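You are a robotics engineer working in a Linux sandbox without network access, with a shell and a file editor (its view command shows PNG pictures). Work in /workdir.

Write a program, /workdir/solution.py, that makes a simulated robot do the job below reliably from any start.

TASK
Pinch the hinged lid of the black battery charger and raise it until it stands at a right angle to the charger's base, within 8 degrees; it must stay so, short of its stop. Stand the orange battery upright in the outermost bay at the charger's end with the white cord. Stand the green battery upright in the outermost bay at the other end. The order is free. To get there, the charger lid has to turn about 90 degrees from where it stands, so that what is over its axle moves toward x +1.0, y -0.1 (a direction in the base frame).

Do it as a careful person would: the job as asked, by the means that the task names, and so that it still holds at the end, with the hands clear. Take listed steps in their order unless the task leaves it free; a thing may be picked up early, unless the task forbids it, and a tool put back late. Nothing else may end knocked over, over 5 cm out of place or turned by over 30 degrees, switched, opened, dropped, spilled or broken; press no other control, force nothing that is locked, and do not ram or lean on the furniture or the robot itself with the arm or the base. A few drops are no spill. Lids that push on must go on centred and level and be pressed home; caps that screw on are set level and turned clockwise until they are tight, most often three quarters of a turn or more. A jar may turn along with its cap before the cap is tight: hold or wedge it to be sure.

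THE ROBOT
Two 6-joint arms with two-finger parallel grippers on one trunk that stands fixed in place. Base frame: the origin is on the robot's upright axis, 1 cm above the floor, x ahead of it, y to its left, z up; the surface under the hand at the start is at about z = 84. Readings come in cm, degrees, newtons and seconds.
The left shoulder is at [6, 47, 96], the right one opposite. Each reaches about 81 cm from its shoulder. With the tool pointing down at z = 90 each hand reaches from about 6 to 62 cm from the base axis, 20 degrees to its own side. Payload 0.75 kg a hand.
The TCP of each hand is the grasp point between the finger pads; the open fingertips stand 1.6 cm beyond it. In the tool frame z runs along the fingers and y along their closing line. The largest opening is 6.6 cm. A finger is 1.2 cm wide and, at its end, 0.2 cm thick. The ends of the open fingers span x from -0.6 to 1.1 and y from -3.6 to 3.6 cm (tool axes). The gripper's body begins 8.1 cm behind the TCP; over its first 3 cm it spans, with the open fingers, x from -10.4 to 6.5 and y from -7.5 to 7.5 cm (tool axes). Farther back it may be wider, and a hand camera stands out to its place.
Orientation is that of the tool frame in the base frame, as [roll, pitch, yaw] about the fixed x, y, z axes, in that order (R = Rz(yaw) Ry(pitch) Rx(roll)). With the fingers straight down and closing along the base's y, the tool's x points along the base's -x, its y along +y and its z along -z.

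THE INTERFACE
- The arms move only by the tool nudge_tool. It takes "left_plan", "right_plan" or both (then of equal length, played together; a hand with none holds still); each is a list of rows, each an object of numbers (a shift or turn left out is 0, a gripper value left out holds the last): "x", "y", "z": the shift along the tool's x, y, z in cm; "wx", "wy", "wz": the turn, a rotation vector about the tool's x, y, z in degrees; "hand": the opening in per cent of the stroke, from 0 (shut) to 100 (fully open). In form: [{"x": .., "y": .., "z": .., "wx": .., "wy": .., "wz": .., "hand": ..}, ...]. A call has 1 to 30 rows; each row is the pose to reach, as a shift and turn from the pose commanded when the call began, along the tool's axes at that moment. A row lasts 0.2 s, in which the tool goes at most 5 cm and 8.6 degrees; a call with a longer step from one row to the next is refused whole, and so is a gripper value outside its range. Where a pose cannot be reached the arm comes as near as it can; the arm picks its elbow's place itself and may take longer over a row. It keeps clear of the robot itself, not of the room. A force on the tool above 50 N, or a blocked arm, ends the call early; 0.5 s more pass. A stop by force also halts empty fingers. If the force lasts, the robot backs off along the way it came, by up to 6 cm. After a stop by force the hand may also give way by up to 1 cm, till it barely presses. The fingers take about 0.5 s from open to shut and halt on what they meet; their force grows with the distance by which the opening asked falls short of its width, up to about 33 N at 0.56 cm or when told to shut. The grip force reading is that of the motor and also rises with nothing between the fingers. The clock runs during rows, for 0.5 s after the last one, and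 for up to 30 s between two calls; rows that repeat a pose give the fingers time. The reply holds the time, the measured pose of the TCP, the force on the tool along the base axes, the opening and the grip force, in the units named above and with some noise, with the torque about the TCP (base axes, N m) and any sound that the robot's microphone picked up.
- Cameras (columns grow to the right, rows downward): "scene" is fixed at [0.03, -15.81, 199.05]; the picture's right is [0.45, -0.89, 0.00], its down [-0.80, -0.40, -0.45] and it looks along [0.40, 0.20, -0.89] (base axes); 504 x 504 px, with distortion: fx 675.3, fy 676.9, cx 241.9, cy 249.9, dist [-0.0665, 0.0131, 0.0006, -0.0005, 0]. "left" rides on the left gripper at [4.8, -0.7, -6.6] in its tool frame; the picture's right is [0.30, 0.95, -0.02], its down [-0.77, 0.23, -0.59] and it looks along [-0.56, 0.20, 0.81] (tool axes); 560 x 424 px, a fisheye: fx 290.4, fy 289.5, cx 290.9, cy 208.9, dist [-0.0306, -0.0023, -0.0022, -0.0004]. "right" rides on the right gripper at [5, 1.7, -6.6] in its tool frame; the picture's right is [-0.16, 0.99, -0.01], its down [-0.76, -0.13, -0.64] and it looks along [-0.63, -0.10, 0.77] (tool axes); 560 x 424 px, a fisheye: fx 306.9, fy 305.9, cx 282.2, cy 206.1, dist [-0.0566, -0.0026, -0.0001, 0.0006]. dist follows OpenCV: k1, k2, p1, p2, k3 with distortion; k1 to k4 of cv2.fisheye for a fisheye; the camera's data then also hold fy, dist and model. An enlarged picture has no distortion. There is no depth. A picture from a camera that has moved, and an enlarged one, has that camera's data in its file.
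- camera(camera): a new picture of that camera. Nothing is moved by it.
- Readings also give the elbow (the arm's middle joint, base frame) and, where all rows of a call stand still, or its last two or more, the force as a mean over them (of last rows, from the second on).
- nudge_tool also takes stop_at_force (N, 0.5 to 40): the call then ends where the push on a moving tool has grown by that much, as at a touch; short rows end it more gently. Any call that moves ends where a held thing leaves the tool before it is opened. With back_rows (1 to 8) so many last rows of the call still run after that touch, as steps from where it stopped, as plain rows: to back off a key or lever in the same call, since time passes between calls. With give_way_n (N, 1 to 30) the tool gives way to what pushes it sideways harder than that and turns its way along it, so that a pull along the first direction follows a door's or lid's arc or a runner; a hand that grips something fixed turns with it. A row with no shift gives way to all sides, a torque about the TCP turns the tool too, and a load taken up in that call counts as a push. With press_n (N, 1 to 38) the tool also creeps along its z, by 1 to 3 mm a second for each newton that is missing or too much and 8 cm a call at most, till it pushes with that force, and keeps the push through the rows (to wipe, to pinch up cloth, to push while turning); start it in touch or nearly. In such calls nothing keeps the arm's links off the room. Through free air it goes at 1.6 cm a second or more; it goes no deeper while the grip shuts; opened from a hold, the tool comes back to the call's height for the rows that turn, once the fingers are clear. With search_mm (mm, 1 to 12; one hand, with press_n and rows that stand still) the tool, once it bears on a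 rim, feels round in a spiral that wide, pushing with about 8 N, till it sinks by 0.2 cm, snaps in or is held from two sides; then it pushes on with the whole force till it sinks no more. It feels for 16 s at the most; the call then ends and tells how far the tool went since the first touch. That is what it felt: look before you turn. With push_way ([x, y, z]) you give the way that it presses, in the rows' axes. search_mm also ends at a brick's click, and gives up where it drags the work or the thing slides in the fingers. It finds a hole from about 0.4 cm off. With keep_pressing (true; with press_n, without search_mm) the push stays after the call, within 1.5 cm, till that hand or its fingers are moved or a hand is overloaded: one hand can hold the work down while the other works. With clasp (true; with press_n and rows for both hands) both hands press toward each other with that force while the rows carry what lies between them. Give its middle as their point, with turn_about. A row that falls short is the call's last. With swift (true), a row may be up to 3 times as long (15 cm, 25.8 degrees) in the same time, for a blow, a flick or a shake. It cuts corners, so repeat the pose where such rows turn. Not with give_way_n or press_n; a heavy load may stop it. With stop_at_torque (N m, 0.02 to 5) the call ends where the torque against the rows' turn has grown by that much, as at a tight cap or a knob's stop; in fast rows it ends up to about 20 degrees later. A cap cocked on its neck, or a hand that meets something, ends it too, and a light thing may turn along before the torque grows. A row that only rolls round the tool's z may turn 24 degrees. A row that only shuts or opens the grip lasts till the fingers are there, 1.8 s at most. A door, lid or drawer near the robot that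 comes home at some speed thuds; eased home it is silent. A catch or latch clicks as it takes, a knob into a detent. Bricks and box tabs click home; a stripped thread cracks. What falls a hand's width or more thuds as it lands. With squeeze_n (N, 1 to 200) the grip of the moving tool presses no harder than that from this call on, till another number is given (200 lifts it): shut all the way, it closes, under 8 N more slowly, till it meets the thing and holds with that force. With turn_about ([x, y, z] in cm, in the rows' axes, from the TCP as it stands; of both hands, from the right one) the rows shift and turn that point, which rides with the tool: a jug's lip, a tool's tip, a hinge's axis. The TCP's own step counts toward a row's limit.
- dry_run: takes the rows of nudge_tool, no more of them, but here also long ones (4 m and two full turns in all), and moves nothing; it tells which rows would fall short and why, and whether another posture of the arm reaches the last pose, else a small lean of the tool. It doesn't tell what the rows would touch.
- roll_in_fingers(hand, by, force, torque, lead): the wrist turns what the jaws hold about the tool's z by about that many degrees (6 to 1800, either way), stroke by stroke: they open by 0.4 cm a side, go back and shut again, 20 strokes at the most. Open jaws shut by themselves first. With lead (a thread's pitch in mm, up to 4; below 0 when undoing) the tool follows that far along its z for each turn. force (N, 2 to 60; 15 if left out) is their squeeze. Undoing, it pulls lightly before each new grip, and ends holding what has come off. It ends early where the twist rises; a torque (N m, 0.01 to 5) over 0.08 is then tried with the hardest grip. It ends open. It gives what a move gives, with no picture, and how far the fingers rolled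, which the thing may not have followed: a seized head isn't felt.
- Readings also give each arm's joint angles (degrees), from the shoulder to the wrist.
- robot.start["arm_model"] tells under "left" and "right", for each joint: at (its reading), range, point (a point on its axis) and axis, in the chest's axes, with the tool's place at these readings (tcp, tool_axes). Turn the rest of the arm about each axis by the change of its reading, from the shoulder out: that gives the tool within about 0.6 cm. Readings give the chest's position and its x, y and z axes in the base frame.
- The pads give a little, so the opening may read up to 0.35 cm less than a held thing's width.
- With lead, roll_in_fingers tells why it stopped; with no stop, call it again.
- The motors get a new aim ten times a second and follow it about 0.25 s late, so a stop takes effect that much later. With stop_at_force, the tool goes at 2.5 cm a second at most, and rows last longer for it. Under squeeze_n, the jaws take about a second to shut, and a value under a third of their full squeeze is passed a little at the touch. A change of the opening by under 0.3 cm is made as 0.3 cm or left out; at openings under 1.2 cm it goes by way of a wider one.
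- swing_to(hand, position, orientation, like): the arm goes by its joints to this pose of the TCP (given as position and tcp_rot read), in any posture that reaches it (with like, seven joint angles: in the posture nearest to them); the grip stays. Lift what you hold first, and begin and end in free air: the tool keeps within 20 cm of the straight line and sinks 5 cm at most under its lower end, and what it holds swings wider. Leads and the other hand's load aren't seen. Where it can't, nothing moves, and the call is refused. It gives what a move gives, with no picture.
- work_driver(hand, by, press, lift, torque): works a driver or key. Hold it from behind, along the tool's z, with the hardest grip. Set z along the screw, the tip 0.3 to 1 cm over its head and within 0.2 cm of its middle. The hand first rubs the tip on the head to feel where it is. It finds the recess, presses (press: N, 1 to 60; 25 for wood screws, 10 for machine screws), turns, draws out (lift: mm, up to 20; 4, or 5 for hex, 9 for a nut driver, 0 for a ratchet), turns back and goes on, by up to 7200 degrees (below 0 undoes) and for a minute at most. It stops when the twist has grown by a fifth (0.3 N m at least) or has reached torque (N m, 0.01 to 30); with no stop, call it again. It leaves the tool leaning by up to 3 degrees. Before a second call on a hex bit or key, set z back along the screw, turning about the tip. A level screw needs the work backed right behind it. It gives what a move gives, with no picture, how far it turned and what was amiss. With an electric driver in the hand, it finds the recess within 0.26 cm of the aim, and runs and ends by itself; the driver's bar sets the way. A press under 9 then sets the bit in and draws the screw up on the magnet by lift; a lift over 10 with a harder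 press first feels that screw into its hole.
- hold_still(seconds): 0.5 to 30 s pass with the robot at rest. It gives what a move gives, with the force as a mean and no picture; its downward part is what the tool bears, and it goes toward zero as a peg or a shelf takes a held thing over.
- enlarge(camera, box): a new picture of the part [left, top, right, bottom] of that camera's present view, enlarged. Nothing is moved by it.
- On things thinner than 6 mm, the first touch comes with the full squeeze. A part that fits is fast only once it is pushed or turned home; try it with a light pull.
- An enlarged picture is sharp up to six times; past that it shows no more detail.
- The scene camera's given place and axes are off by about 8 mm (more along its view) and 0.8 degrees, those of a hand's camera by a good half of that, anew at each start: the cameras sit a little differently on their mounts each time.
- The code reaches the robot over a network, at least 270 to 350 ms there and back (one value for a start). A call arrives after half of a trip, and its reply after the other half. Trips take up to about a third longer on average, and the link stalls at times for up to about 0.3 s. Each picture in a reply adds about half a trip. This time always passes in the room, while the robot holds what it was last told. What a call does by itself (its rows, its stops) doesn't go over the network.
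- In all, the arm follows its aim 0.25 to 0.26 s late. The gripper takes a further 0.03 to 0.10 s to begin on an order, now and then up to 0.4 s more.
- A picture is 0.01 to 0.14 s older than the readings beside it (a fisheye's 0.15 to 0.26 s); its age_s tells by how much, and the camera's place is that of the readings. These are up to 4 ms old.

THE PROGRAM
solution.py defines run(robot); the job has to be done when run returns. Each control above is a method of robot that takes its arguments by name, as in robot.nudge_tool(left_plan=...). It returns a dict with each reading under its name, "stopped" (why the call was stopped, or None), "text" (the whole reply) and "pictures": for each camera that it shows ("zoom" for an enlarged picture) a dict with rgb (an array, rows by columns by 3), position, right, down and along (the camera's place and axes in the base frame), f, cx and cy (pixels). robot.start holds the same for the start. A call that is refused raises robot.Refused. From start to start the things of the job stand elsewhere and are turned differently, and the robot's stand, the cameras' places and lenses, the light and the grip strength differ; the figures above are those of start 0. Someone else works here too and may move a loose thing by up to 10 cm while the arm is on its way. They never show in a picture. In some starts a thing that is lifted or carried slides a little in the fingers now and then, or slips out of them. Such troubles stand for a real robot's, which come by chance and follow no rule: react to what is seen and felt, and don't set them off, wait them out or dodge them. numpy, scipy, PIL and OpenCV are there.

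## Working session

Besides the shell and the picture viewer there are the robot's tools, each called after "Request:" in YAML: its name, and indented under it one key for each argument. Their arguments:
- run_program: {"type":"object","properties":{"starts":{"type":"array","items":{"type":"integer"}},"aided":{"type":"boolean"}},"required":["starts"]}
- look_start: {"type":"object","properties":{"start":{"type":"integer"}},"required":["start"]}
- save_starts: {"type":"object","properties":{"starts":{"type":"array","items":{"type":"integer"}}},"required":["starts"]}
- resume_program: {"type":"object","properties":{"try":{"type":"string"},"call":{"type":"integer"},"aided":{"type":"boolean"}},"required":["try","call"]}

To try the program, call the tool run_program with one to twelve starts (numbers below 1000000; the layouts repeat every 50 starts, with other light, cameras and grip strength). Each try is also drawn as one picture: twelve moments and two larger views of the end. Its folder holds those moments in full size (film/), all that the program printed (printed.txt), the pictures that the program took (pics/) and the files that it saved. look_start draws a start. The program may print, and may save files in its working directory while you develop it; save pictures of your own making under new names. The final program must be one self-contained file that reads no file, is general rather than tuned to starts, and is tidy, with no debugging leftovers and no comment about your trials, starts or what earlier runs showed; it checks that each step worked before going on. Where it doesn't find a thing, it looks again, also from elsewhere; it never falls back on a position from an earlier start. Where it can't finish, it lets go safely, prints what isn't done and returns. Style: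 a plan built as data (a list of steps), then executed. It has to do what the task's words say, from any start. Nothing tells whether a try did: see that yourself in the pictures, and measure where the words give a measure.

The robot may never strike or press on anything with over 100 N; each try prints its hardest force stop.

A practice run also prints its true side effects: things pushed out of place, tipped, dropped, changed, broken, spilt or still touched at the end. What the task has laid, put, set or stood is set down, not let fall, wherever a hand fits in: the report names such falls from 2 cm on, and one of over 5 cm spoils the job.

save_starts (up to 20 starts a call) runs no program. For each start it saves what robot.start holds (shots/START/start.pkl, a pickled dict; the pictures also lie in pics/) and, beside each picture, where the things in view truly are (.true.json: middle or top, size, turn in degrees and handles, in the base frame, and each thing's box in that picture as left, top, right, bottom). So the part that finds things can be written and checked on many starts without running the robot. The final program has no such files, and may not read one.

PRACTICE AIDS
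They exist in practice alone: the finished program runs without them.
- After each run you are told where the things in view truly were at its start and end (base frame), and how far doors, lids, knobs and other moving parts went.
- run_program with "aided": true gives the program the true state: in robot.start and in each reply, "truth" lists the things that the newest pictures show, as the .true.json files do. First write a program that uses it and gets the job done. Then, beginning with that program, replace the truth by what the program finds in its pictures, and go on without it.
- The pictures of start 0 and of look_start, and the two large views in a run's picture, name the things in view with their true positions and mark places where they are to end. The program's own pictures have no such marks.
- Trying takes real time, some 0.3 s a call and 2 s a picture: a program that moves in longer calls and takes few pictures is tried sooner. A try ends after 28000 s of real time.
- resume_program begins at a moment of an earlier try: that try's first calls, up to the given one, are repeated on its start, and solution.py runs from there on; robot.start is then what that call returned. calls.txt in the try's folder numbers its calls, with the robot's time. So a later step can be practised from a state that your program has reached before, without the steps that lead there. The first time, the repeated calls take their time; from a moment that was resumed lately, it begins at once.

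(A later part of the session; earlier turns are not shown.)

View /workdir/pics/a.png

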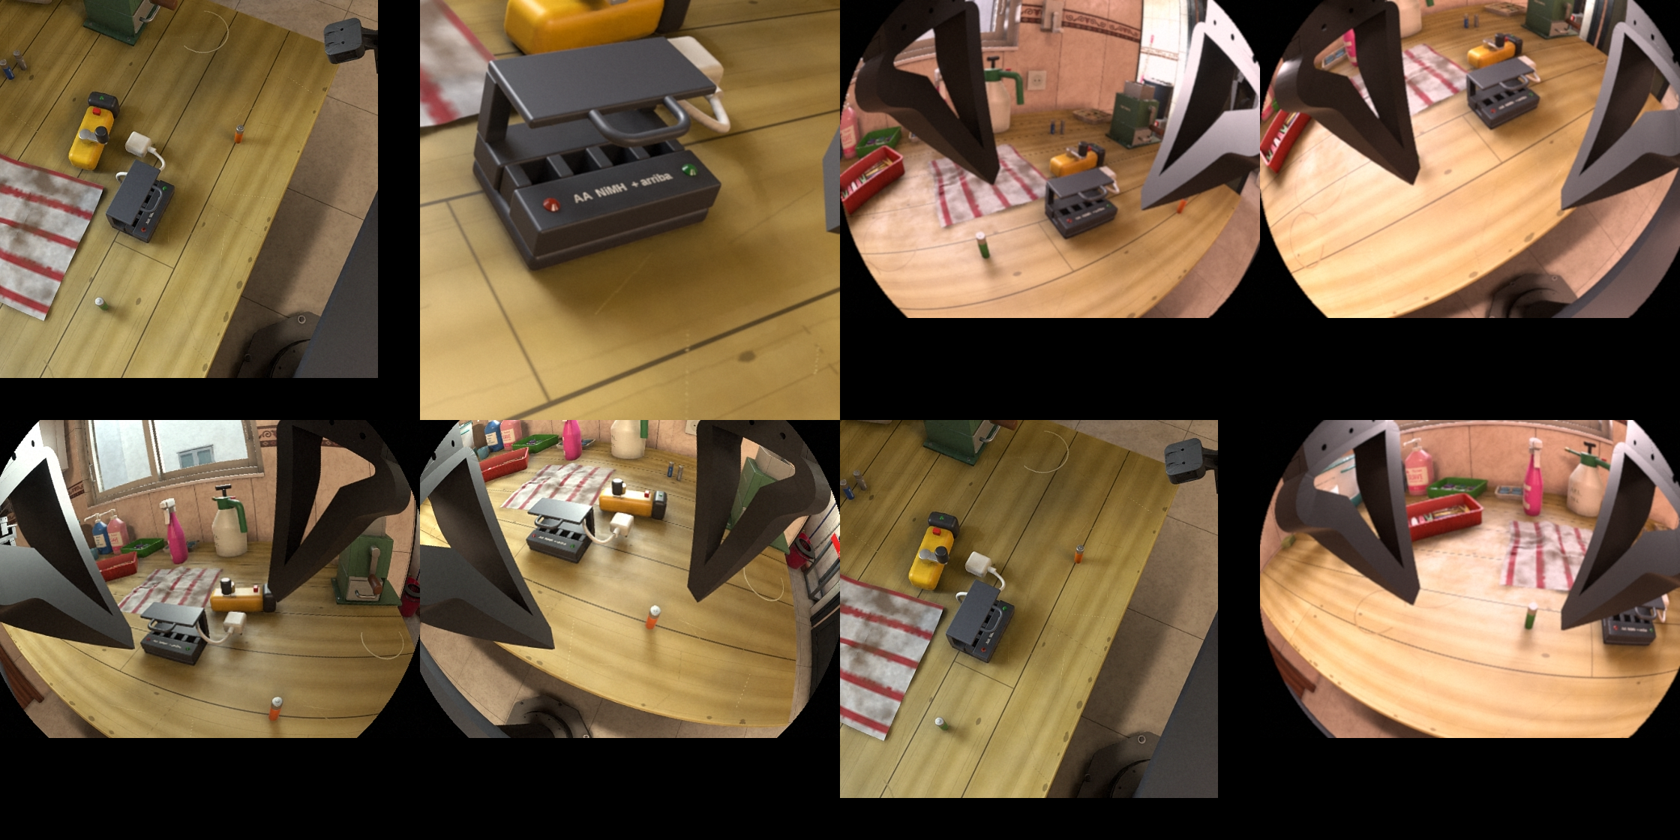

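```bash
cd /workdir && wc -l dev/*.py && cat dev/build.sh && cat dev/vis.py
```

```text
    16 dev/an3.py
    19 dev/an4.py
     9 dev/an5.py
    14 dev/an7.py
   206 dev/arm.py
    52 dev/arm0.py
   112 dev/ba.py
    70 dev/base.py
    10 dev/camvar.py
    47 dev/debug.py
    24 dev/e1.py
    42 dev/e2.py
    17 dev/e3.py
    37 dev/e4.py
    42 dev/e5.py
    77 dev/e6.py
    20 dev/e7.py
    63 dev/e8.py
   125 dev/find.py
    21 dev/fing.py
    13 dev/fing2.py
    41 dev/fing3.py
    24 dev/hand.py
   329 dev/job.py
    40 dev/kin.py
   465 dev/lib0.py
    13 dev/mont.py
    35 dev/o1.py
    12 dev/o2.py
    84 dev/plan.py
    14 dev/show.py
    29 dev/util.py
     8 dev/v1.py
    10 dev/v2.py
    17 dev/v3.py
    23 dev/v4.py
    15 dev/v5.py
   420 dev/vis.py
  2615 total
cd /workdir/dev; cat vis.py hand.py find.py arm.py plan.py job.py $1 > ../solution.py; python3 -m py_compile ../solution.py; rm -rf ../__pycache__
from collections import Counter, namedtuple
from itertools import product

import cv2
import numpy as np
from scipy.spatial import ConvexHull
from scipy.spatial.transform import Rotation

# ---------------------------------------------------------------- geometry

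EX, EY, EZ = np.eye(3)


def unit(v):
    v = np.asarray(v, float)
    return v / (np.linalg.norm(v, axis=-1, keepdims=True) + 1e-12)


def norm(v):
    return float(np.linalg.norm(v))


def turn(vector):
    """Rotation matrix of a rotation vector in degrees."""
    return Rotation.from_rotvec(vector, degrees=True).as_matrix()


def turn_vector(matrix):
    return Rotation.from_matrix(matrix[:3, :3]).as_rotvec(degrees=True)


def angle(a, b):
    return float(np.degrees(np.arctan2(norm(np.cross(a, b)), np.dot(a, b))))


def turn_onto(a, b):
    """The least rotation that takes direction a to direction b."""
    return turn(unit(np.cross(a, b)) * angle(a, b))


def frame(place=(0, 0, 0), axes=None):
    pose = np.eye(4)
    pose[:3, 3] = place
    if axes is not None:
        pose[:3, :3] = axes
    return pose


def inv(pose):
    return frame(-pose[:3, :3].T @ pose[:3, 3], pose[:3, :3].T)


def apply(pose, points):
    return np.asarray(points, float) @ pose[:3, :3].T + pose[:3, 3]


def about(point, matrix):
    """The motion that turns space by a rotation matrix about a point."""
    point = np.asarray(point, float)
    return frame(point - matrix @ point, matrix)


# ---------------------------------------------------------------- shapes

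def corners(low, high):
    return np.array([[x, y, z] for x in (low[0], high[0]) for y in (low[1], high[1])
                     for z in (low[2], high[2])], float)


class Solid:
    """A convex body that can hide edges."""

    def __init__(self, points):
        self.points = np.asarray(points, float)
        self.planes = np.unique(ConvexHull(self.points).equations.round(5), axis=0)

    def moved(self, pose):
        return Solid(apply(pose, self.points))

    def distance(self, points):
        """A lower bound of the distance to the nearest of the points."""
        return (points @ self.planes[:, :3].T + self.planes[:, 3]).max(1).min()

    def wire(self):
        """Points along the body's edges."""
        faces = ConvexHull(self.points).simplices
        edges = np.unique(np.sort(np.vstack([faces[:, :2], faces[:, 1:], faces[:, ::2]])), axis=0)
        return np.vstack([np.linspace(a, b, int(norm(a - b) / 1.5) + 2) for a, b in self.points[edges]])

    def hides(self, points, eye, margin=0.0):
        way = unit(eye - points) @ self.planes[:, :3].T
        room = margin - self.planes[:, 3] - points @ self.planes[:, :3].T
        reach = room / np.where(np.abs(way) < 1e-9, 1e-9, way)
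        enters = np.where(way <= -1e-9, reach, -np.inf).max(1)
        leaves = np.where(way > -1e-9, reach, np.inf).min(1)
        return (leaves > np.maximum(enters, 0.45)) & (enters < np.linalg.norm(eye - points, axis=1))


class Shape:
    """Points on the edges of a thing.

    A row holds the point, the edge's direction, the normals of the two faces that meet
    there, the radius to which the edge is rounded, and a weight.
    """

    SPACING = 0.25

    def __init__(self):
        self.rows = np.zeros((0, 14))
        self.solids = []

    def add(self, points, along, face_a, face_b, radius=0.0, weight=1.0):
        parts = np.broadcast_arrays(points, along, face_a, face_b)
        extra = np.tile([radius, weight], (len(points), 1))
        self.rows = np.vstack([self.rows, np.hstack([*parts, extra])])

    def edge(self, start, end, face_a, face_b, radius=0.0, weight=1.0):
        start, span = np.asarray(start, float), np.subtract(end, start)
        count = max(2, int(norm(span) / self.SPACING))
        points = start + np.outer((np.arange(count) + 0.5) / count, span)
        self.add(points, unit(span), face_a, face_b, radius, weight)

    def box(self, low, high, radius, weight=1.0):
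        low, high = np.minimum(low, high), np.maximum(low, high)
        middle, half = (low + high) / 2, (high - low) / 2
        self.solids.append(Solid(corners(low, high)))
        for along, one, two in ((EX, EY, EZ), (EY, EZ, EX), (EZ, EX, EY)):
            for a in (one, -one):
                for b in (two, -two):
                    centre, arm = middle + (a + b) * (half - radius), along * (half - 0.2)
                    self.edge(centre - arm, centre + arm, a, b, radius, weight)

    def tube(self, start, end, radius, weight=1.0):
        for side in (radius, -radius):
            self.edge(start, end, 0 * EX, 0 * EX, side, weight)

    def ring(self, centre, radius, face, count=16, weight=1.0):
        phase = np.arange(count) * 2 * np.pi / count
        out = np.outer(np.cos(phase), EX) + np.outer(np.sin(phase), EY)
        self.add(centre + radius * out, np.cross(EZ, out), out, out if face is None else face,
                 0.0, weight)

    def join(self, other, pose):
        rows = other.rows.copy()
        rows[:, :12] = (rows[:, :12].reshape(-1, 3) @ pose[:3, :3].T).reshape(-1, 12)
        rows[:, :3] += pose[:3, 3]
        self.rows = np.vstack([self.rows, rows])
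        self.solids += [solid.moved(pose) for solid in other.solids]
        return self

    def outline(self, eye):
        """The edge points that show from eye, with their directions and weights."""
        point, along, a, b = (self.rows[:, k:k + 3] for k in (0, 3, 6, 9))
        radius, weight = self.rows[:, 12:13], self.rows[:, 13]
        sight = eye - point
        sees_a, sees_b = (sight * a).sum(1) > 0, (sight * b).sum(1) > 0
        rim = unit(np.cross(along, sight))
        rim[(rim * (a + b)).sum(1) < 0] *= -1
        crease = sees_a & sees_b
        point = point + radius * np.where(crease[:, None], unit(a + b), rim)
        weight = np.where(crease & (radius[:, 0] > 0), 0.5 * weight, weight)
        shown = sees_a | sees_b | ~a.any(1)
        for solid in self.solids:
            shown[shown] = ~solid.hides(point[shown], eye)
        return point[shown], along[shown], weight[shown]


# The charger's frame: origin under its middle, x toward the hinge, y along the row of bays.
DECK, BAY_FLOOR, OUTER_BAY = 3.0, 1.2, 3.6
HINGE = np.array([3.75, 0.0, 7.2])
HANDLE = np.array([-3.4, 0.0, 7.2])
MIDDLE = np.array([0.0, 0.0, DECK])
LAMPS = np.array([[-2.44, 4.2, DECK], [-2.44, -4.2, DECK]])


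def base_shape():
    shape = Shape()
    shape.box((-3.72, -5.45, 0.0), (3.72, 5.45, BAY_FLOOR), 0.25, 0.5)
    for side in (1, -1):
        shape.box((0.8 * side, -5.5, BAY_FLOOR), (3.75 * side, 5.5, DECK), 0.17)
        shape.box((2.55, 4.3 * side, DECK - 0.4), (3.75, 5.5 * side, 6.85), 0.14)
    for y in (-4.8, -2.4, 0.0, 2.4, 4.8):
        shape.box((-0.8, y - 0.4, BAY_FLOOR), (0.8, y + 0.4, DECK), 0.08)
    for lamp in LAMPS:
        shape.ring(lamp + 0.02 * EZ, 0.39, None, weight=2.0)
    return shape


def lid_shape():
    shape = Shape()
    shape.box((-1.2, -5.5, 6.9), (3.75, 5.5, 7.5), 0.12)
    shape.tube(HANDLE - 1.3 * EY, HANDLE + 1.3 * EY, 0.3)
    for y in (2.2, -2.2):
        shape.tube((-2.5, y, HANDLE[2]), (-1.4, y, HANDLE[2]), 0.3)
    return shape


def lid_turn(degrees):
    return about(HINGE, turn(degrees * EY))


def charger_shape(lid_angle):
    return base_shape().join(lid_shape(), lid_turn(lid_angle))


# A battery's frame: origin in the middle of its flat end, z toward the cap.
RADIUS, SLEEVE, LENGTH = 0.72, 3.65, 4.87


def battery_shape():
    shape = Shape()
    shape.tube(0.15 * EZ, SLEEVE * EZ, RADIUS)
    shape.tube(SLEEVE * EZ, (LENGTH - 0.1) * EZ, RADIUS - 0.03, 0.7)
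    shape.ring(0.06 * EZ, RADIUS - 0.05, None, 24)
    shape.ring(SLEEVE * EZ, RADIUS - 0.03, None, 24)
    shape.ring(LENGTH * EZ, RADIUS - 0.06, EZ, 24, 0.7)
    return shape


def battery_wire(length=LENGTH):
    rings = Shape()
    for height in np.linspace(0, length, 4):
        rings.ring(height * EZ, RADIUS, None)
    return rings.rows[:, :3]


# ---------------------------------------------------------------- pictures

class Picture:
    """A picture, its lens, the camera's pose as read, and the solids that block its view."""

    def __init__(self, data):
        self.rgb = np.ascontiguousarray(data["rgb"], np.uint8)
        self.size = np.array(self.rgb.shape[1::-1])
        self.pose = frame(data["position"], Rotation.from_matrix(
            np.column_stack([data["right"], data["down"], data["along"]])).as_matrix())
        self.focal = np.array([data["f"], data.get("fy", data["f"])], float)
        self.centre = np.array([data["cx"], data["cy"]], float)
        self.lens, self.dist = data.get("model"), np.asarray(data.get("dist", []), float)
        self.log = cv2.GaussianBlur(np.log(self.rgb.astype(np.float32) + 12), (0, 0), 0.9)
        self.blockers = []

    def project(self, points):
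        x, y, z = np.moveaxis(np.asarray(points, float), -1, 0)
        k = self.dist
        if self.lens == "fisheye":
            off = np.hypot(x, y) + 1e-12
            theta = np.arctan2(off, z)
            scale = theta * np.polyval([*k[::-1], 1], theta ** 2) / off
            u, v = x * scale, y * scale
        else:
            u, v = x / np.maximum(z, 1e-3), y / np.maximum(z, 1e-3)
            if k.size:
                r2 = np.minimum(u * u + v * v, 1.0)
                scale = np.polyval([k[4], k[1], k[0], 1], r2)
                u, v = (u * scale + 2 * k[2] * u * v + k[3] * (r2 + 2 * u * u),
                        v * scale + 2 * k[3] * u * v + k[2] * (r2 + 2 * v * v))
        return np.stack([u, v], -1) * self.focal + self.centre

    def rays(self, pixels):
        flat = ((np.asarray(pixels, float) - self.centre) / self.focal).reshape(-1, 1, 2)
        if self.lens == "fisheye":
            flat = cv2.fisheye.undistortPoints(flat, np.eye(3), self.dist)
        elif self.dist.size:
            flat = cv2.undistortPoints(flat, np.eye(3), self.dist)
        return unit(np.column_stack([flat[:, 0], np.ones(len(flat))]))

    def seen_at(self, pixel, height):
        """The point at that height that shows in a pixel."""
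        eye, ray = self.pose[:3, 3], self.pose[:3, :3] @ self.rays(pixel)[0]
        return eye + ray * (height - eye[2]) / min(ray[2], -0.05)

    def block(self, solids, pose, margin):
        self.blockers = self.blockers + [(solid.moved(inv(self.pose) @ pose), margin)
                                         for solid in solids]

    def shows(self, points, border=4):
        pixels = self.project(points)
        shown = ((pixels > border) & (pixels < self.size - 1 - border)).all(1) & (points[:, 2] > 1)
        for solid, margin in self.blockers:
            shown &= ~solid.hides(points, np.zeros(3), margin)
        return shown

    def trace(self, points, along):
        """Pixels of edge points, and the edges' unit normals in the picture."""
        pixels = self.project(points)
        tangent = unit(self.project(points + 0.01 * along) - pixels)
        return pixels, tangent[:, ::-1] * [1, -1]


def sample(image, pixels):
    return cv2.remap(image, np.asarray(pixels, np.float32), None, cv2.INTER_CUBIC,
                     borderMode=cv2.BORDER_REPLICATE)


def edge_field(image, floor):
    """Edge directions as doubled-angle complex numbers, near unit length on clear edges."""
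    slope = (cv2.Sobel(image, cv2.CV_32F, 1, 0) + 1j * cv2.Sobel(image, cv2.CV_32F, 0, 1)) / 8
    return (slope ** 2).sum(2) / ((np.abs(slope) ** 2).sum(2) + floor ** 2)


def find_edges(image, pixels, normals, span):
    """For each pixel, the offset to the best edge along its normal, and that edge's contrast."""
    step = max(0.5, span / 12)
    count = int(span / step) + 2
    offsets = step * np.arange(-count, count + 1)
    line = pixels[:, None] + offsets[:, None] * normals[:, None]
    beside = (normals[:, ::-1] * [1, -1])[:, None]
    profile = sum(sample(image, line + k * beside) for k in (-1.5, 0, 1.5)) / 3
    contrast = np.linalg.norm(profile[:, 2:] - profile[:, :-2], axis=2) / (2 * step)
    offsets = offsets[2:-2]
    left, here, right = contrast[:, :-2], contrast[:, 1:-1], contrast[:, 2:]
    peaks = np.where((here >= left) & (here > right), here, 0)
    best = (peaks / (peaks + 0.12) * np.exp(-0.5 * (offsets / span) ** 2)).argmax(1)
    at = np.arange(len(best)), best
    refine = 0.5 * (right - left)[at] / np.maximum((2 * here - left - right)[at], 1e-6)
    return offsets[best] + step * np.clip(refine, -0.5, 0.5), peaks[at]


# ---------------------------------------------------------------- fitting shapes to pictures

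def shifted(pose, change, pivot):
    """A pose changed by a shift and a turn about pivot, both in its own axes."""
    return pose @ frame(change[:3]) @ about(pivot, turn(change[3:]))


def visible_outline(picture, shape, pose):
    """The part of a shape's outline that a picture shows, with the shape at pose in the camera."""
    point, along, weight = shape.outline(inv(pose)[:3, 3])
    shown = picture.shows(apply(pose, point))
    return point[shown], along[shown], weight[shown]


class Fit:
    """Fits a shape's pose to the edges in one or more pictures.

    spread tells how far off the expected pose may be: three shifts, and three turns about pivot.
    """

    def __init__(self, shape, pictures, pose, spread, pivot):
        self.shape, self.pose = shape, pose
        self.views = [(picture, inv(picture.pose) @ pose) for picture in pictures]
        self.spread, self.pivot = np.asarray(spread, float) + 1e-6, np.asarray(pivot, float)

    def scale(self, picture, pose):
        return picture.focal[0] / norm(apply(pose, self.pivot))

    def match(self, change, span):
        """Edge offsets in cm, their derivatives by the change, contrasts and weights."""
        found = [(np.zeros(0), np.zeros((0, 6)), np.zeros(0), np.zeros(0))]
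        for picture, expected in self.views:
            pose = shifted(expected, change, self.pivot)
            point, along, weight = visible_outline(picture, self.shape, pose)
            if len(point) < 4:
                continue
            scale = self.scale(picture, pose)
            pixels, normals = picture.trace(apply(pose, point), along @ pose[:3, :3].T)
            offset, contrast = find_edges(picture.log, pixels, normals, max(1.5, span * scale))
            slopes = [((picture.project(apply(shifted(expected, change + step, self.pivot), point))
                        - pixels) * normals).sum(1) for step in 1e-3 * np.eye(6)]
            found.append((offset / scale, np.column_stack(slopes) * 1e3 / scale, contrast, weight))
        return [np.concatenate(part) for part in zip(*found)]

    def refine(self, change, spans):
        """Returns the improved change and the share of the outline that is seen."""
        for span in spans:
            offset, slopes, contrast, weight = self.match(change, span)
            clear = contrast ** 2 / (contrast ** 2 + 0.05 ** 2)
            step, width = np.zeros(6), 0.35 * span
            for _ in range(6):
                close = 1 / (1 + ((offset - slopes @ step) / width) ** 2)
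                weighed = slopes.T * (weight * clear * close / (3 * width) ** 2)
                step = np.linalg.solve(weighed @ slopes + np.diag(self.spread ** -2),
                                       weighed @ offset - change * self.spread ** -2)
            change = change + step
        hit = np.exp(-0.5 * ((offset - slopes @ step) / (0.45 * span)) ** 2)
        return change, float((weight * clear * hit).sum() / (weight.sum() + 3))

    def guesses(self, count, cell, around=np.zeros(6), share=1.0):
        """Slides the outline, as seen from various places, over the first view; best first."""
        picture, expected = self.views[0]
        scale = self.scale(picture, expected)
        shrink = min(1.0, 1 / (cell * scale))
        small = cv2.resize(picture.log, None, fx=shrink, fy=shrink, interpolation=cv2.INTER_AREA)
        reach = int(2.5 * share * self.spread[:3].max() * scale * shrink) + 2
        field = np.pad(edge_field(cv2.GaussianBlur(small, (0, 0), 0.6), 0.1), reach + 1)
        windows = np.lib.stride_tricks.sliding_window_view(field, (2 * reach + 1,) * 2)
        first = shifted(expected, around, self.pivot)
        middle = apply(first, self.pivot)
        point, along, weight = self.shape.outline(inv(first)[:3, 3])
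        every = slice(None, None, 1 + len(point) // 250)
        point, along, weight = point[every], along[every], weight[every]
        dice, found = np.random.default_rng(0), []
        for k in range(count):
            change = around + dice.normal(size=6) * share * self.spread * (k > 0)
            pose = shifted(expected, change, self.pivot)
            pose = frame(axes=turn_onto(apply(pose, self.pivot), middle)) @ pose
            shown = picture.shows(apply(pose, point))
            pixels, normals = picture.trace(apply(pose, point[shown]), along[shown] @ pose[:3, :3].T)
            u, v = np.floor((pixels + 0.5) * shrink).astype(int).T + 1
            want = (weight[shown] * (normals @ [1, -1j]) ** 2).astype(field.dtype)
            score = np.tensordot(want, windows[v, u], 1).real / weight.sum()
            slide = np.array(np.unravel_index(score.argmax(), score.shape)[::-1]) - reach
            there = picture.rays(picture.project(middle) + slide / shrink)[0]
            step = inv(expected) @ frame(axes=turn_onto(middle, there)) @ pose
            found.append((score.max(), np.r_[apply(step, self.pivot) - self.pivot, turn_vector(step)]))
        return sorted(found, key=lambda item: -item[0])

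    def best(self, changes, spans):
        fits = [self.refine(change, spans) for change in changes]
        return max(fits, key=lambda fit: fit[1] - 0.002 * norm(fit[0] / self.spread) ** 2)

    def search(self, count=200, keep=12, cell=0.18):
        """The pose that fits best, and the share of the outline that supports it."""
        change = np.zeros(6)
        for share, size, spans in ((1.0, 1.4 * cell, (0.5, 0.3, 0.2, 0.12)), (0.4, cell, (0.2, 0.12))):
            guesses = [guess for _, guess in self.guesses(count, size, change, share)[:keep]]
            change, _ = self.best([change] + guesses, spans)
        change, support = self.refine(change, (0.2, 0.15, 0.12, 0.1, 0.08, 0.08, 0.08))
        return shifted(self.pose, change, self.pivot), support
```

```bash
cd /workdir && cat dev/hand.py dev/find.py
```

```text
def finger_shape(gap):
    """The outline of the fingers' ends as the hand's own camera sees it, in the tool frame."""
    shape = Shape()
    edges = (((0.8, 0.0, 1.65), (-0.13, -0.03, 1.58), 4.0),
             ((-0.13, -0.03, 1.58), (-1.58, 0.36, -2.5), 1.0),
             ((0.8, 0.16, 1.65), (1.69, 1.82, -2.5), 1.0))
    for side in (1, -1):
        for *ends, weight in edges:
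            start, end = (np.array(ends) + gap / 2 * EY) * [1, side, 1]
            shape.edge(start, end, 0 * EX, 0 * EX, weight=weight)
    return shape


def hand_solids(gap):
    wedge = np.array([[0.8, 0, 1.65], [-0.13, 0, 1.6], [0.8, 0.16, 1.65], [-0.13, 0.16, 1.6],
                      [2, 0.45, -3.9], [2, 2.4, -3.9], [-2.1, 0.45, -3.9], [-2.1, 2.4, -3.9]])
    root = np.vstack([wedge[4:], corners((-2.7, 0.55, -6.2), (2.9, 2.5, -4.7)),
                      corners((-2.7, 0.6, -8.1), (1.5, 2.5, -8.0))])
    fingers = [(part + gap / 2 * EY) * [1, side, 1] for part in (wedge, root) for side in (1, -1)]
    body = [corners((-3, -7.5, -13), (3, 7.5, -8.1)), corners((-10.4, -2.8, -14), (-2, 2.8, -8.1)),
            corners((-3.5, -3.5, -23), (3.5, 3.5, -12))]
    return [Solid(points) for points in fingers + body]



# ---------------------------------------------------------------- finding things

SLEEVE_WIRE = battery_wire(SLEEVE)
ROUGH_TABLE = 85.0
AREA_X, AREA_Y = (16, 68), (-42, 42)
LEAST_TINT = {"orange": 0.3, "green": 0.08}


def heading(way):
    return float(np.degrees(np.arctan2(way[1], way[0])))


def levelled(picture, charger):
    """A charger's pose, set level on the table along the camera's line of sight."""
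    pixel = picture.project(apply(inv(picture.pose) @ charger, MIDDLE))
    return frame(picture.seen_at(pixel, ROUGH_TABLE + DECK) - MIDDLE,
                 turn(heading(charger[:3, 0]) * EZ))


def charger_candidates(picture, shape):
    found = []
    for x, y in product(range(AREA_X[0] + 10, AREA_X[1], 11), range(AREA_Y[0] + 9, AREA_Y[1], 11)):
        guess = frame((x, y, ROUGH_TABLE))
        if picture.shows(apply(inv(picture.pose) @ guess, [MIDDLE]))[0]:
            score, change = Fit(shape, [picture], guess, (3, 3, 0.5, 2, 2, 12), MIDDLE).guesses(40, 0.3)[0]
            found.append((score, levelled(picture, shifted(guess, change, MIDDLE))))
    return [pose for _, pose in sorted(found, key=lambda item: -item[0])]


def lid_angle(pictures, charger):
    """The lid's angle that fits the pictures best, and its support."""
    fit = Fit(lid_shape(), pictures, charger, (0, 0, 0, 0, 200, 0), HINGE)
    change, support = fit.best(np.outer(range(0, 105, 4), np.eye(6)[4]), (0.3, 0.2, 0.15))
    return float(change[4]), support


def tint(picture, colour):
    """How strongly each pixel has the battery's colour."""
    red, green, blue = np.moveaxis(picture.log, 2, 0)
    if colour == "orange":
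        return np.minimum(red - green, 1.5 * (green - blue))
    return np.minimum(green - red, green - blue)


def has_colour(picture, battery, colour):
    """Whether the sleeve of a battery at that pose stands out in its colour."""
    view = inv(picture.pose) @ battery
    points = apply(view, np.outer(np.linspace(0.3, SLEEVE - 0.3, 16), EZ)
                   + RADIUS * unit(inv(view)[:3, 3] * [1, 1, 0]))
    points = points[picture.shows(points)]
    if len(points) < 3:
        return False
    aside = unit(np.cross(view[:3, 2], view[:3, 3]))
    lines = points + np.multiply.outer([-1.2, 1.2, -0.4, 0, 0.4], aside)[:, None]
    level = np.median(sample(tint(picture, colour), picture.project(lines)), axis=1)
    return level[2:].max() > max(level[:2].min() + 0.15, LEAST_TINT[colour])


def lying(middle, bearing):
    """The pose of a battery on its side, its cap toward bearing and its x pointing down."""
    return frame(middle, turn(bearing * EZ) @ turn(90 * EY)) @ frame(-SLEEVE / 2 * EZ)


def overlap(picture, patch, battery):
    """How well a convex patch of a picture agrees with a battery's sleeve, from 0 to 1."""
    view = inv(picture.pose) @ battery
    points = SLEEVE_WIRE
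    facing = (points[:, :2] * unit(inv(view)[:3, 3] - points)[:, :2]).sum(1) > -0.1
    sleeve = cv2.convexHull(picture.project(apply(view, points[facing])).astype(np.float32))
    common = cv2.intersectConvexConvex(patch, sleeve)[0]
    return common / (cv2.contourArea(patch) + cv2.contourArea(sleeve) - common + 1e-6)


def colour_patches(picture, colour, height):
    """The convex outlines and middles of patches of a colour that have a battery's size."""
    level = tint(picture, colour)
    for threshold in np.arange(max(np.median(level) + 0.12, LEAST_TINT[colour]), level.max(), 0.12):
        outlines, _ = cv2.findContours(np.uint8(level > threshold), cv2.RETR_LIST,
                                       cv2.CHAIN_APPROX_SIMPLE)
        for outline in sorted(outlines, key=cv2.contourArea)[-25:]:
            patch = cv2.convexHull(outline).astype(np.float32)
            moments = cv2.moments(patch)
            if cv2.contourArea(outline) < max(15, 0.5 * moments["m00"]):
                continue
            pixel = np.array([moments["m10"], moments["m01"]]) / moments["m00"]
            place = picture.seen_at(pixel, height)
            area = moments["m00"] * (norm(place - picture.pose[:3, 3]) / picture.focal[0]) ** 2
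            if 1 < area < 10 and AREA_X[0] < place[0] < AREA_X[1] and AREA_Y[0] < place[1] < AREA_Y[1]:
                yield patch, pixel


def battery_guesses(picture, colour, table):
    """Standing and lying poses that agree with a patch of the colour; best first."""
    found = []
    for patch, pixel in colour_patches(picture, colour, table + 1.5):
        middle = picture.seen_at(pixel, table + SLEEVE / 2)
        away = unit((middle - picture.pose[:3, 3]) * [1, 1, 0])
        poses = [frame(middle + 0.3 * away - SLEEVE / 2 * EZ)]
        poses += [lying(picture.seen_at(pixel, table + RADIUS), way) for way in range(0, 360, 12)]
        found += [(overlap(picture, patch, pose), patch, pose) for pose in poses]
    return [guess[1:] for guess in sorted(found, key=lambda guess: -guess[0]) if guess[0] > 0.45]


def distinct(guesses, count, degrees):
    """The first few guesses that differ from each other in place, or by that much in direction."""
    kept = []
    for patch, pose in guesses:
        if len(kept) < count and all(norm(apply(pose - known, SLEEVE / 2 * EZ)) > 3
                                     or angle(pose[:3, 2], known[:3, 2]) > degrees for _, known in kept):
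            kept.append((patch, pose))
    return kept


def battery_in(picture, colour, table):
    """The pose of the standing or lying battery that an enlarged picture shows, or None."""
    found = []
    for patch, guess in distinct(battery_guesses(picture, colour, table), 4, 40):
        pose, support = Fit(battery_shape(), [picture], guess, (0.5, 0.5, 0.5, 4, 4, 0),
                            LENGTH / 2 * EZ).search(40, 4, 0.1)
        agreement = overlap(picture, patch, pose)
        if support > 0.45 and agreement > 0.6:
            found.append((support + agreement, pose))
    return max(found, key=lambda item: item[0])[1] if found else None
```

```bash
cd /workdir && cat dev/arm.py dev/plan.py
```

```text
# ---------------------------------------------------------------- arms

class Trouble(Exception):
    """A step did not go as expected."""


def attitude(yaw, pitch):
    """Tool axes with a level closing line, the fingers pitched up from straight down toward yaw."""
    return turn(yaw * EZ) @ turn((180 - pitch) * EY)


def raised(pose, height):
    return frame(height * EZ) @ pose


class Arm:
    """One arm with its camera.

    Poses are true ones as far as known: offset and skew lead there from the tool's pose as read.
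    lag is how far each joint rests from its command after moving in its + and its - direction.
    """

    STROKE = 6.6
    LAG = np.array([[-0.25, 0.1, 0.0, -0.1, -0.1, -0.2], [0.25, 2.3, 0.75, 0.1, 0.25, 0.2]])
    LAG_RANGE = np.array([0.5, 1.5, 1.0, 1.0, 1.0, 1.0])

    def __init__(self, robot, name, readings):
        self.robot, self.name, self.readings = robot, name, readings
        model = robot.start["arm_model"][name]
        chain = np.array([model["point"][1], model["point"][3], model["point"][5], model["tcp"]])
        self.shoulder = chain[0] + robot.start["chest position"]
        self.upper, self.fore, self.hand = np.linalg.norm(np.diff(chain, axis=0), axis=1)
        self.side = np.sign(self.shoulder[1])
        self.home = frame((27, 32 * self.side, 107), attitude(-25 * self.side, 0))
        self.lens = Picture(robot.start["pictures"][name])
        self.aim = self.read_pose
        self.mount, self.mount_support = inv(self.aim) @ self.lens.pose, 0.4
        self.offset, self.skew = np.zeros(3), np.eye(3)
        self.lag = self.LAG.copy()
        self.held = None

    @property
    def read_pose(self):
        axes = Rotation.from_euler("xyz", self.readings[self.name + "_tcp_rot"], degrees=True)
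        return frame(self.readings[self.name + "_position"], axes.as_matrix())

    @property
    def pose(self):
        return self.as_true(self.read_pose)

    @property
    def gap(self):
        return self.readings[self.name + "_finger_gap"]

    def as_true(self, pose):
        return frame(pose[:3, 3] + self.offset, pose[:3, :3] @ self.skew)

    def as_read(self, pose):
        return frame(pose[:3, 3] - self.offset, pose[:3, :3] @ self.skew.T)

    def is_at(self, pose):
        """Takes note of the tool's true pose."""
        self.offset = (pose - self.read_pose)[:3, 3]
        self.skew = self.read_pose[:3, :3].T @ pose[:3, :3]

    def joints(self, pose):
        wrist = apply(pose, -self.hand * EZ) - self.shoulder
        bend = np.arccos(np.clip((wrist @ wrist - self.upper ** 2 - self.fore ** 2)
                                 / (2 * self.upper * self.fore), -1, 0.99))
        lean = np.arctan2(norm(wrist[:2]), wrist[2]) - np.arctan2(
            self.fore * np.sin(bend), self.upper + self.fore * np.cos(bend))
        waist = np.arctan2(wrist[1], wrist[0])
        fore = Rotation.from_euler("ZY", [waist, lean + bend]).as_matrix()
        m = fore.T @ pose[:3, :3]
        return np.degrees([waist, lean, bend, np.arctan2(m[1, 2], m[0, 2]),
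                           np.arccos(np.clip(m[2, 2], -1, 1)), np.arctan2(m[2, 1], -m[2, 0])])

    def pose_of(self, joints):
        upper = turn(joints[0] * EZ) @ turn(joints[1] * EY)
        fore = upper @ turn(joints[2] * EY)
        tool = fore @ Rotation.from_euler("ZYZ", joints[3:], degrees=True).as_matrix()
        return frame(self.shoulder + self.upper * upper[:, 2] + self.fore * fore[:, 2]
                     + self.hand * tool[:, 2], tool)

    def slack(self, poses):
        """How far, in cm or the like, the poses stay inside what the arm does well."""
        poses = [self.as_read(pose) for pose in poses]
        stretch = max(norm(apply(pose, -self.hand * EZ) - self.shoulder) for pose in poses)
        wrist = np.array([self.joints(pose)[3:] for pose in poses])
        return min(self.upper + self.fore - 1 - stretch, (wrist[:, 1].min() - 12) / 4,
                   ([170, 122, 170] - np.abs(wrist)).min() / 4)

    def solids(self, gap):
        return hand_solids(gap) + [Solid(corners((-1.4, -1.4, -2.6), (1.4, 1.4, 0))).moved(self.mount)]

    def way_down(self, point):
        """How a point that rides with the tool moves while the shoulder alone lowers it by 1 cm."""
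        out = (point - self.offset - self.shoulder) * [1, 1, 0]
        return out * (point - self.offset - self.shoulder)[2] / (out @ out) - EZ

    def facing(self, eye, target):
        """The pose with the camera at eye and the target in view between the fingertips."""
        axes = attitude(heading(target - eye), angle(target - eye, -EZ) - 25)
        return frame(eye - axes @ self.mount[:3, 3], axes)

    def note(self, reply, aim):
        self.readings.update(reply)
        self.aim = self.read_pose if reply["stopped"] else aim
        if reply["stopped"]:
            raise Trouble(f"the {self.name} arm was stopped: {reply['stopped']}")

    def send(self, aims, gap=None, **options):
        for first in range(0, len(aims), 30):
            batch, rows = aims[first:first + 30], []
            for aim in batch:
                step = inv(self.aim) @ aim
                rows.append(dict(zip(("x", "y", "z", "wx", "wy", "wz"),
                                     map(float, [*step[:3, 3], *turn_vector(step)]))))
                if gap is not None:
                    rows[-1]["hand"] = min(100.0, 100 * gap / self.STROKE)
            self.note(self.robot.nudge_tool(**{self.name + "_plan": rows}, **options), batch[-1])

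    def follow(self, poses, gap=None, learn=0.7):
        """Goes through the poses, leading each joint by its lag, and learns from where it ends."""
        last = self.joints(self.read_pose)
        lag, way, aims = last - self.joints(self.aim), np.zeros(6), []
        for pose in poses:
            wanted = self.joints(self.as_read(pose))
            moves = np.abs(wanted - last) > [0.02, 0.08, 0.04, 0.08, 0.05, 0.2]
            way = np.where(moves, np.sign(wanted - last), way)
            last = np.where(moves, wanted, last)
            lag = np.where(way > 0, self.lag[0], np.where(way < 0, self.lag[1], lag))
            aims += between(aims[-1] if aims else self.aim, self.pose_of(last - lag), 4.8, 8.3)
        self.send(aims, gap)
        miss = self.joints(self.read_pose) - last
        self.lag += learn * miss * np.array([way > 0, way < 0])
        self.lag = np.clip(self.lag, self.LAG - self.LAG_RANGE, self.LAG + self.LAG_RANGE)

    def move(self, goal, step=3.0, gap=None, learn=0.7):
        """A straight move that eases into its end."""
        *poses, _ = [self.pose] + between(self.pose, goal, step, 2.3 * step)
        self.follow(poses[1:] + between(poses[-1], goal, step / 3, step), gap, learn)

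    def settle(self, goal, within=0.12, tries=4):
        for _ in range(tries):
            if norm((goal - self.pose)[:3, 3]) < within:
                break
            self.move(goal, 1.0)

    def push(self, way, step=0.4):
        """Shifts the command itself, with no lead for friction."""
        self.send(between(self.aim, frame(way) @ self.aim, step, 1) + [frame(way) @ self.aim])

    def grip(self, gap, squeeze=200):
        self.send([self.aim] * 3, gap, squeeze_n=squeeze)

    def swing_home(self):
        angles = Rotation.from_matrix(self.home[:3, :3]).as_euler("xyz", degrees=True)
        self.note(self.robot.swing_to(hand=self.name, position=self.home[:3, 3].tolist(),
                                      orientation=angles.tolist()), self.home)

    def calibrate(self):
        """Finds where the camera truly sits, from where it sees the fingers."""
        picture = self.look()
        picture.blockers = []
        tool, support = Fit(finger_shape(self.gap), [picture], self.pose,
                            (0.5, 0.5, 0.5, 0.4, 0.4, 0.4), 0 * EZ).search(30, 8, 0.1)
        if support > self.mount_support:
            self.mount, self.mount_support = inv(tool) @ picture.pose, support

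    def look(self, point=None, radius=None):
        """The hand camera's whole view, or an enlarged one of the surroundings of a point."""
        if point is None:
            picture = Picture(self.robot.camera(camera=self.name)["pictures"][self.name])
        else:
            picture = enlarged(self.robot, self.name, self.lens,
                               apply(inv(self.pose @ self.mount), point), radius)
        picture.pose = self.pose @ self.mount
        picture.block(hand_solids(self.gap)[:4], self.pose, 0.08)
        return picture


class SceneCamera:
    def __init__(self, robot):
        self.robot, self.lens = robot, Picture(robot.start["pictures"]["scene"])

    def look(self, point=None, radius=None):
        if point is None:
            return Picture(self.robot.camera(camera="scene")["pictures"]["scene"])
        return enlarged(self.robot, "scene", self.lens, apply(inv(self.lens.pose), point), radius)


def between(start, end, step, degrees):
    """Evenly spaced poses after start, up to and including end."""
    shift, spin = (end - start)[:3, 3], turn_vector(inv(start) @ end)
    count = int(max(norm(shift) / step, norm(spin) / degrees)) + 1
    return [frame(start[:3, 3] + shift * part, start[:3, :3] @ turn(spin * part))
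            for part in np.arange(1, count + 1) / count]


def enlarged(robot, camera, lens, point, radius):
    half = np.clip(np.arctan(radius / norm(point)) * lens.focal[0], 42, 150)
    middle = np.clip(lens.project(point), half, lens.size - half)
    box = [int(value) for value in (*(middle - half), *(middle + half))]
    return Picture(robot.enlarge(camera=camera, box=box)["pictures"]["zoom"])


# ---------------------------------------------------------------- choosing grips

def wire(solids):
    return np.vstack([solid.wire() for solid in solids])


def room(solids, poses, points):
    """The least distance between points and solids that pass through the poses."""
    points = np.vstack([apply(inv(pose), points) for pose in poses])
    return min(solid.distance(points) for solid in solids) if len(points) else 10.0


def risk(*margins):
    return float(np.exp(-1.5 * np.array(margins)).sum())


def backed(pose, distance):
    return pose @ frame(-distance * EZ)


def pinch_pose(arm, pitch, lean, lid):
    """The tool pinching the lid's handle, in the charger's frame."""
    axes = attitude(0, pitch) @ turn(lean * arm.side * EX) @ turn(-90 * arm.side * EZ)
    return frame(apply(lid_turn(lid), HANDLE), axes) @ frame((-0.3, 0, -0.55))


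def steadying_pose(arm, yaw, pitch, back):
    """The tool with its fingertips on the front of the deck, or on its way there."""
    tips = (-2.5, 3.0 * arm.side, DECK + 0.25 * back)
    return frame(tips, attitude(-yaw * arm.side, pitch)) @ frame((-0.8, 0, -1.65 - back))


def choose_lid_grips(arms, charger, cord_side, obstacles):
    """Which hand lifts and which steadies, and at what angles; obstacles in the charger's frame."""
    swept = np.vstack([apply(lid_turn(lid), wire(lid_shape().solids)) for lid in range(0, 91, 15)])
    options = []
    for lifter, holder in (arms, arms[::-1]):
        lifting, holding, lifts, holds = lifter.solids(2.2), holder.solids(0), [], []
        for angles in product((35, 42, 50), (20, 30, 40)):
            poses = [backed(pinch_pose(lifter, *angles, lid), back)
                     for lid, back in ((0, 6), (0, 0), (30, 0), (60, 0), (90, 0), (90, 5))]
            cost = risk(lifter.slack(charger @ poses), room(lifting, poses, obstacles))
            lifts.append((cost, angles, np.vstack([apply(pose, wire(lifting)) for pose in poses])))
        for angles in product((45, 60, 75), (40, 47, 55)):
            poses = [steadying_pose(holder, *angles, back) for back in (0, 3, 6)]
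            cost = risk(holder.slack(charger @ poses), room(holding, poses, obstacles),
                        room(holder.solids(Arm.STROKE), poses[1:], obstacles),
                        room(holding, poses, swept) + 1.2, 1.0 if holder.side == cord_side else 3.0)
            holds.append((cost, angles, poses[:1]))
        for (lift_cost, lift, points), (hold_cost, hold, poses) in product(lifts, holds):
            cost = lift_cost + hold_cost + risk(room(holding, poses, points))
            options.append((cost + 0.002 * (lift[1] + hold[1]), lifter, lift, holder, hold))
    return min(options, key=lambda option: option[0])[1:]


GRIP_HEIGHT = 3.9


def grip_pose(yaw, pitch):
    """The tool holding a battery, in the battery's frame."""
    return frame(GRIP_HEIGHT * EZ, attitude(yaw, pitch)) @ frame((-0.2, 0, -0.75))


def best_grip(arm, battery, pitch, gap, obstacles):
    """The least risky way round for a hand to hold a battery at a pose: its cost and the grip."""
    solids, options = arm.solids(gap), []
    for aside in range(-45, 46, 9):
        grip = grip_pose(heading(-apply(inv(battery), arm.shoulder)) + aside, pitch)
        poses = [battery @ grip, backed(battery @ grip, 4), raised(battery @ grip, 3.5)]
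        options.append((risk(arm.slack(poses), room(solids, poses, obstacles) + 0.5)
                        + (aside / 100) ** 2, grip))
    return min(options, key=lambda option: option[0])


def choose_battery_grips(arms, battery, bay, obstacles):
    """The hand that moves a battery, with its grips where the battery is and in the bay."""
    options = []
    for arm, pitch in product(arms, (22, 30, 38, 46)):
        pick_cost, pick = best_grip(arm, battery, pitch, 4.0, obstacles)
        put_cost, put = best_grip(arm, bay, pitch, 2.4, obstacles)
        options.append((pick_cost + put_cost + ((pitch - 33) / 60) ** 2, arm, pick, put))
    return min(options, key=lambda option: option[0])[1:]
```

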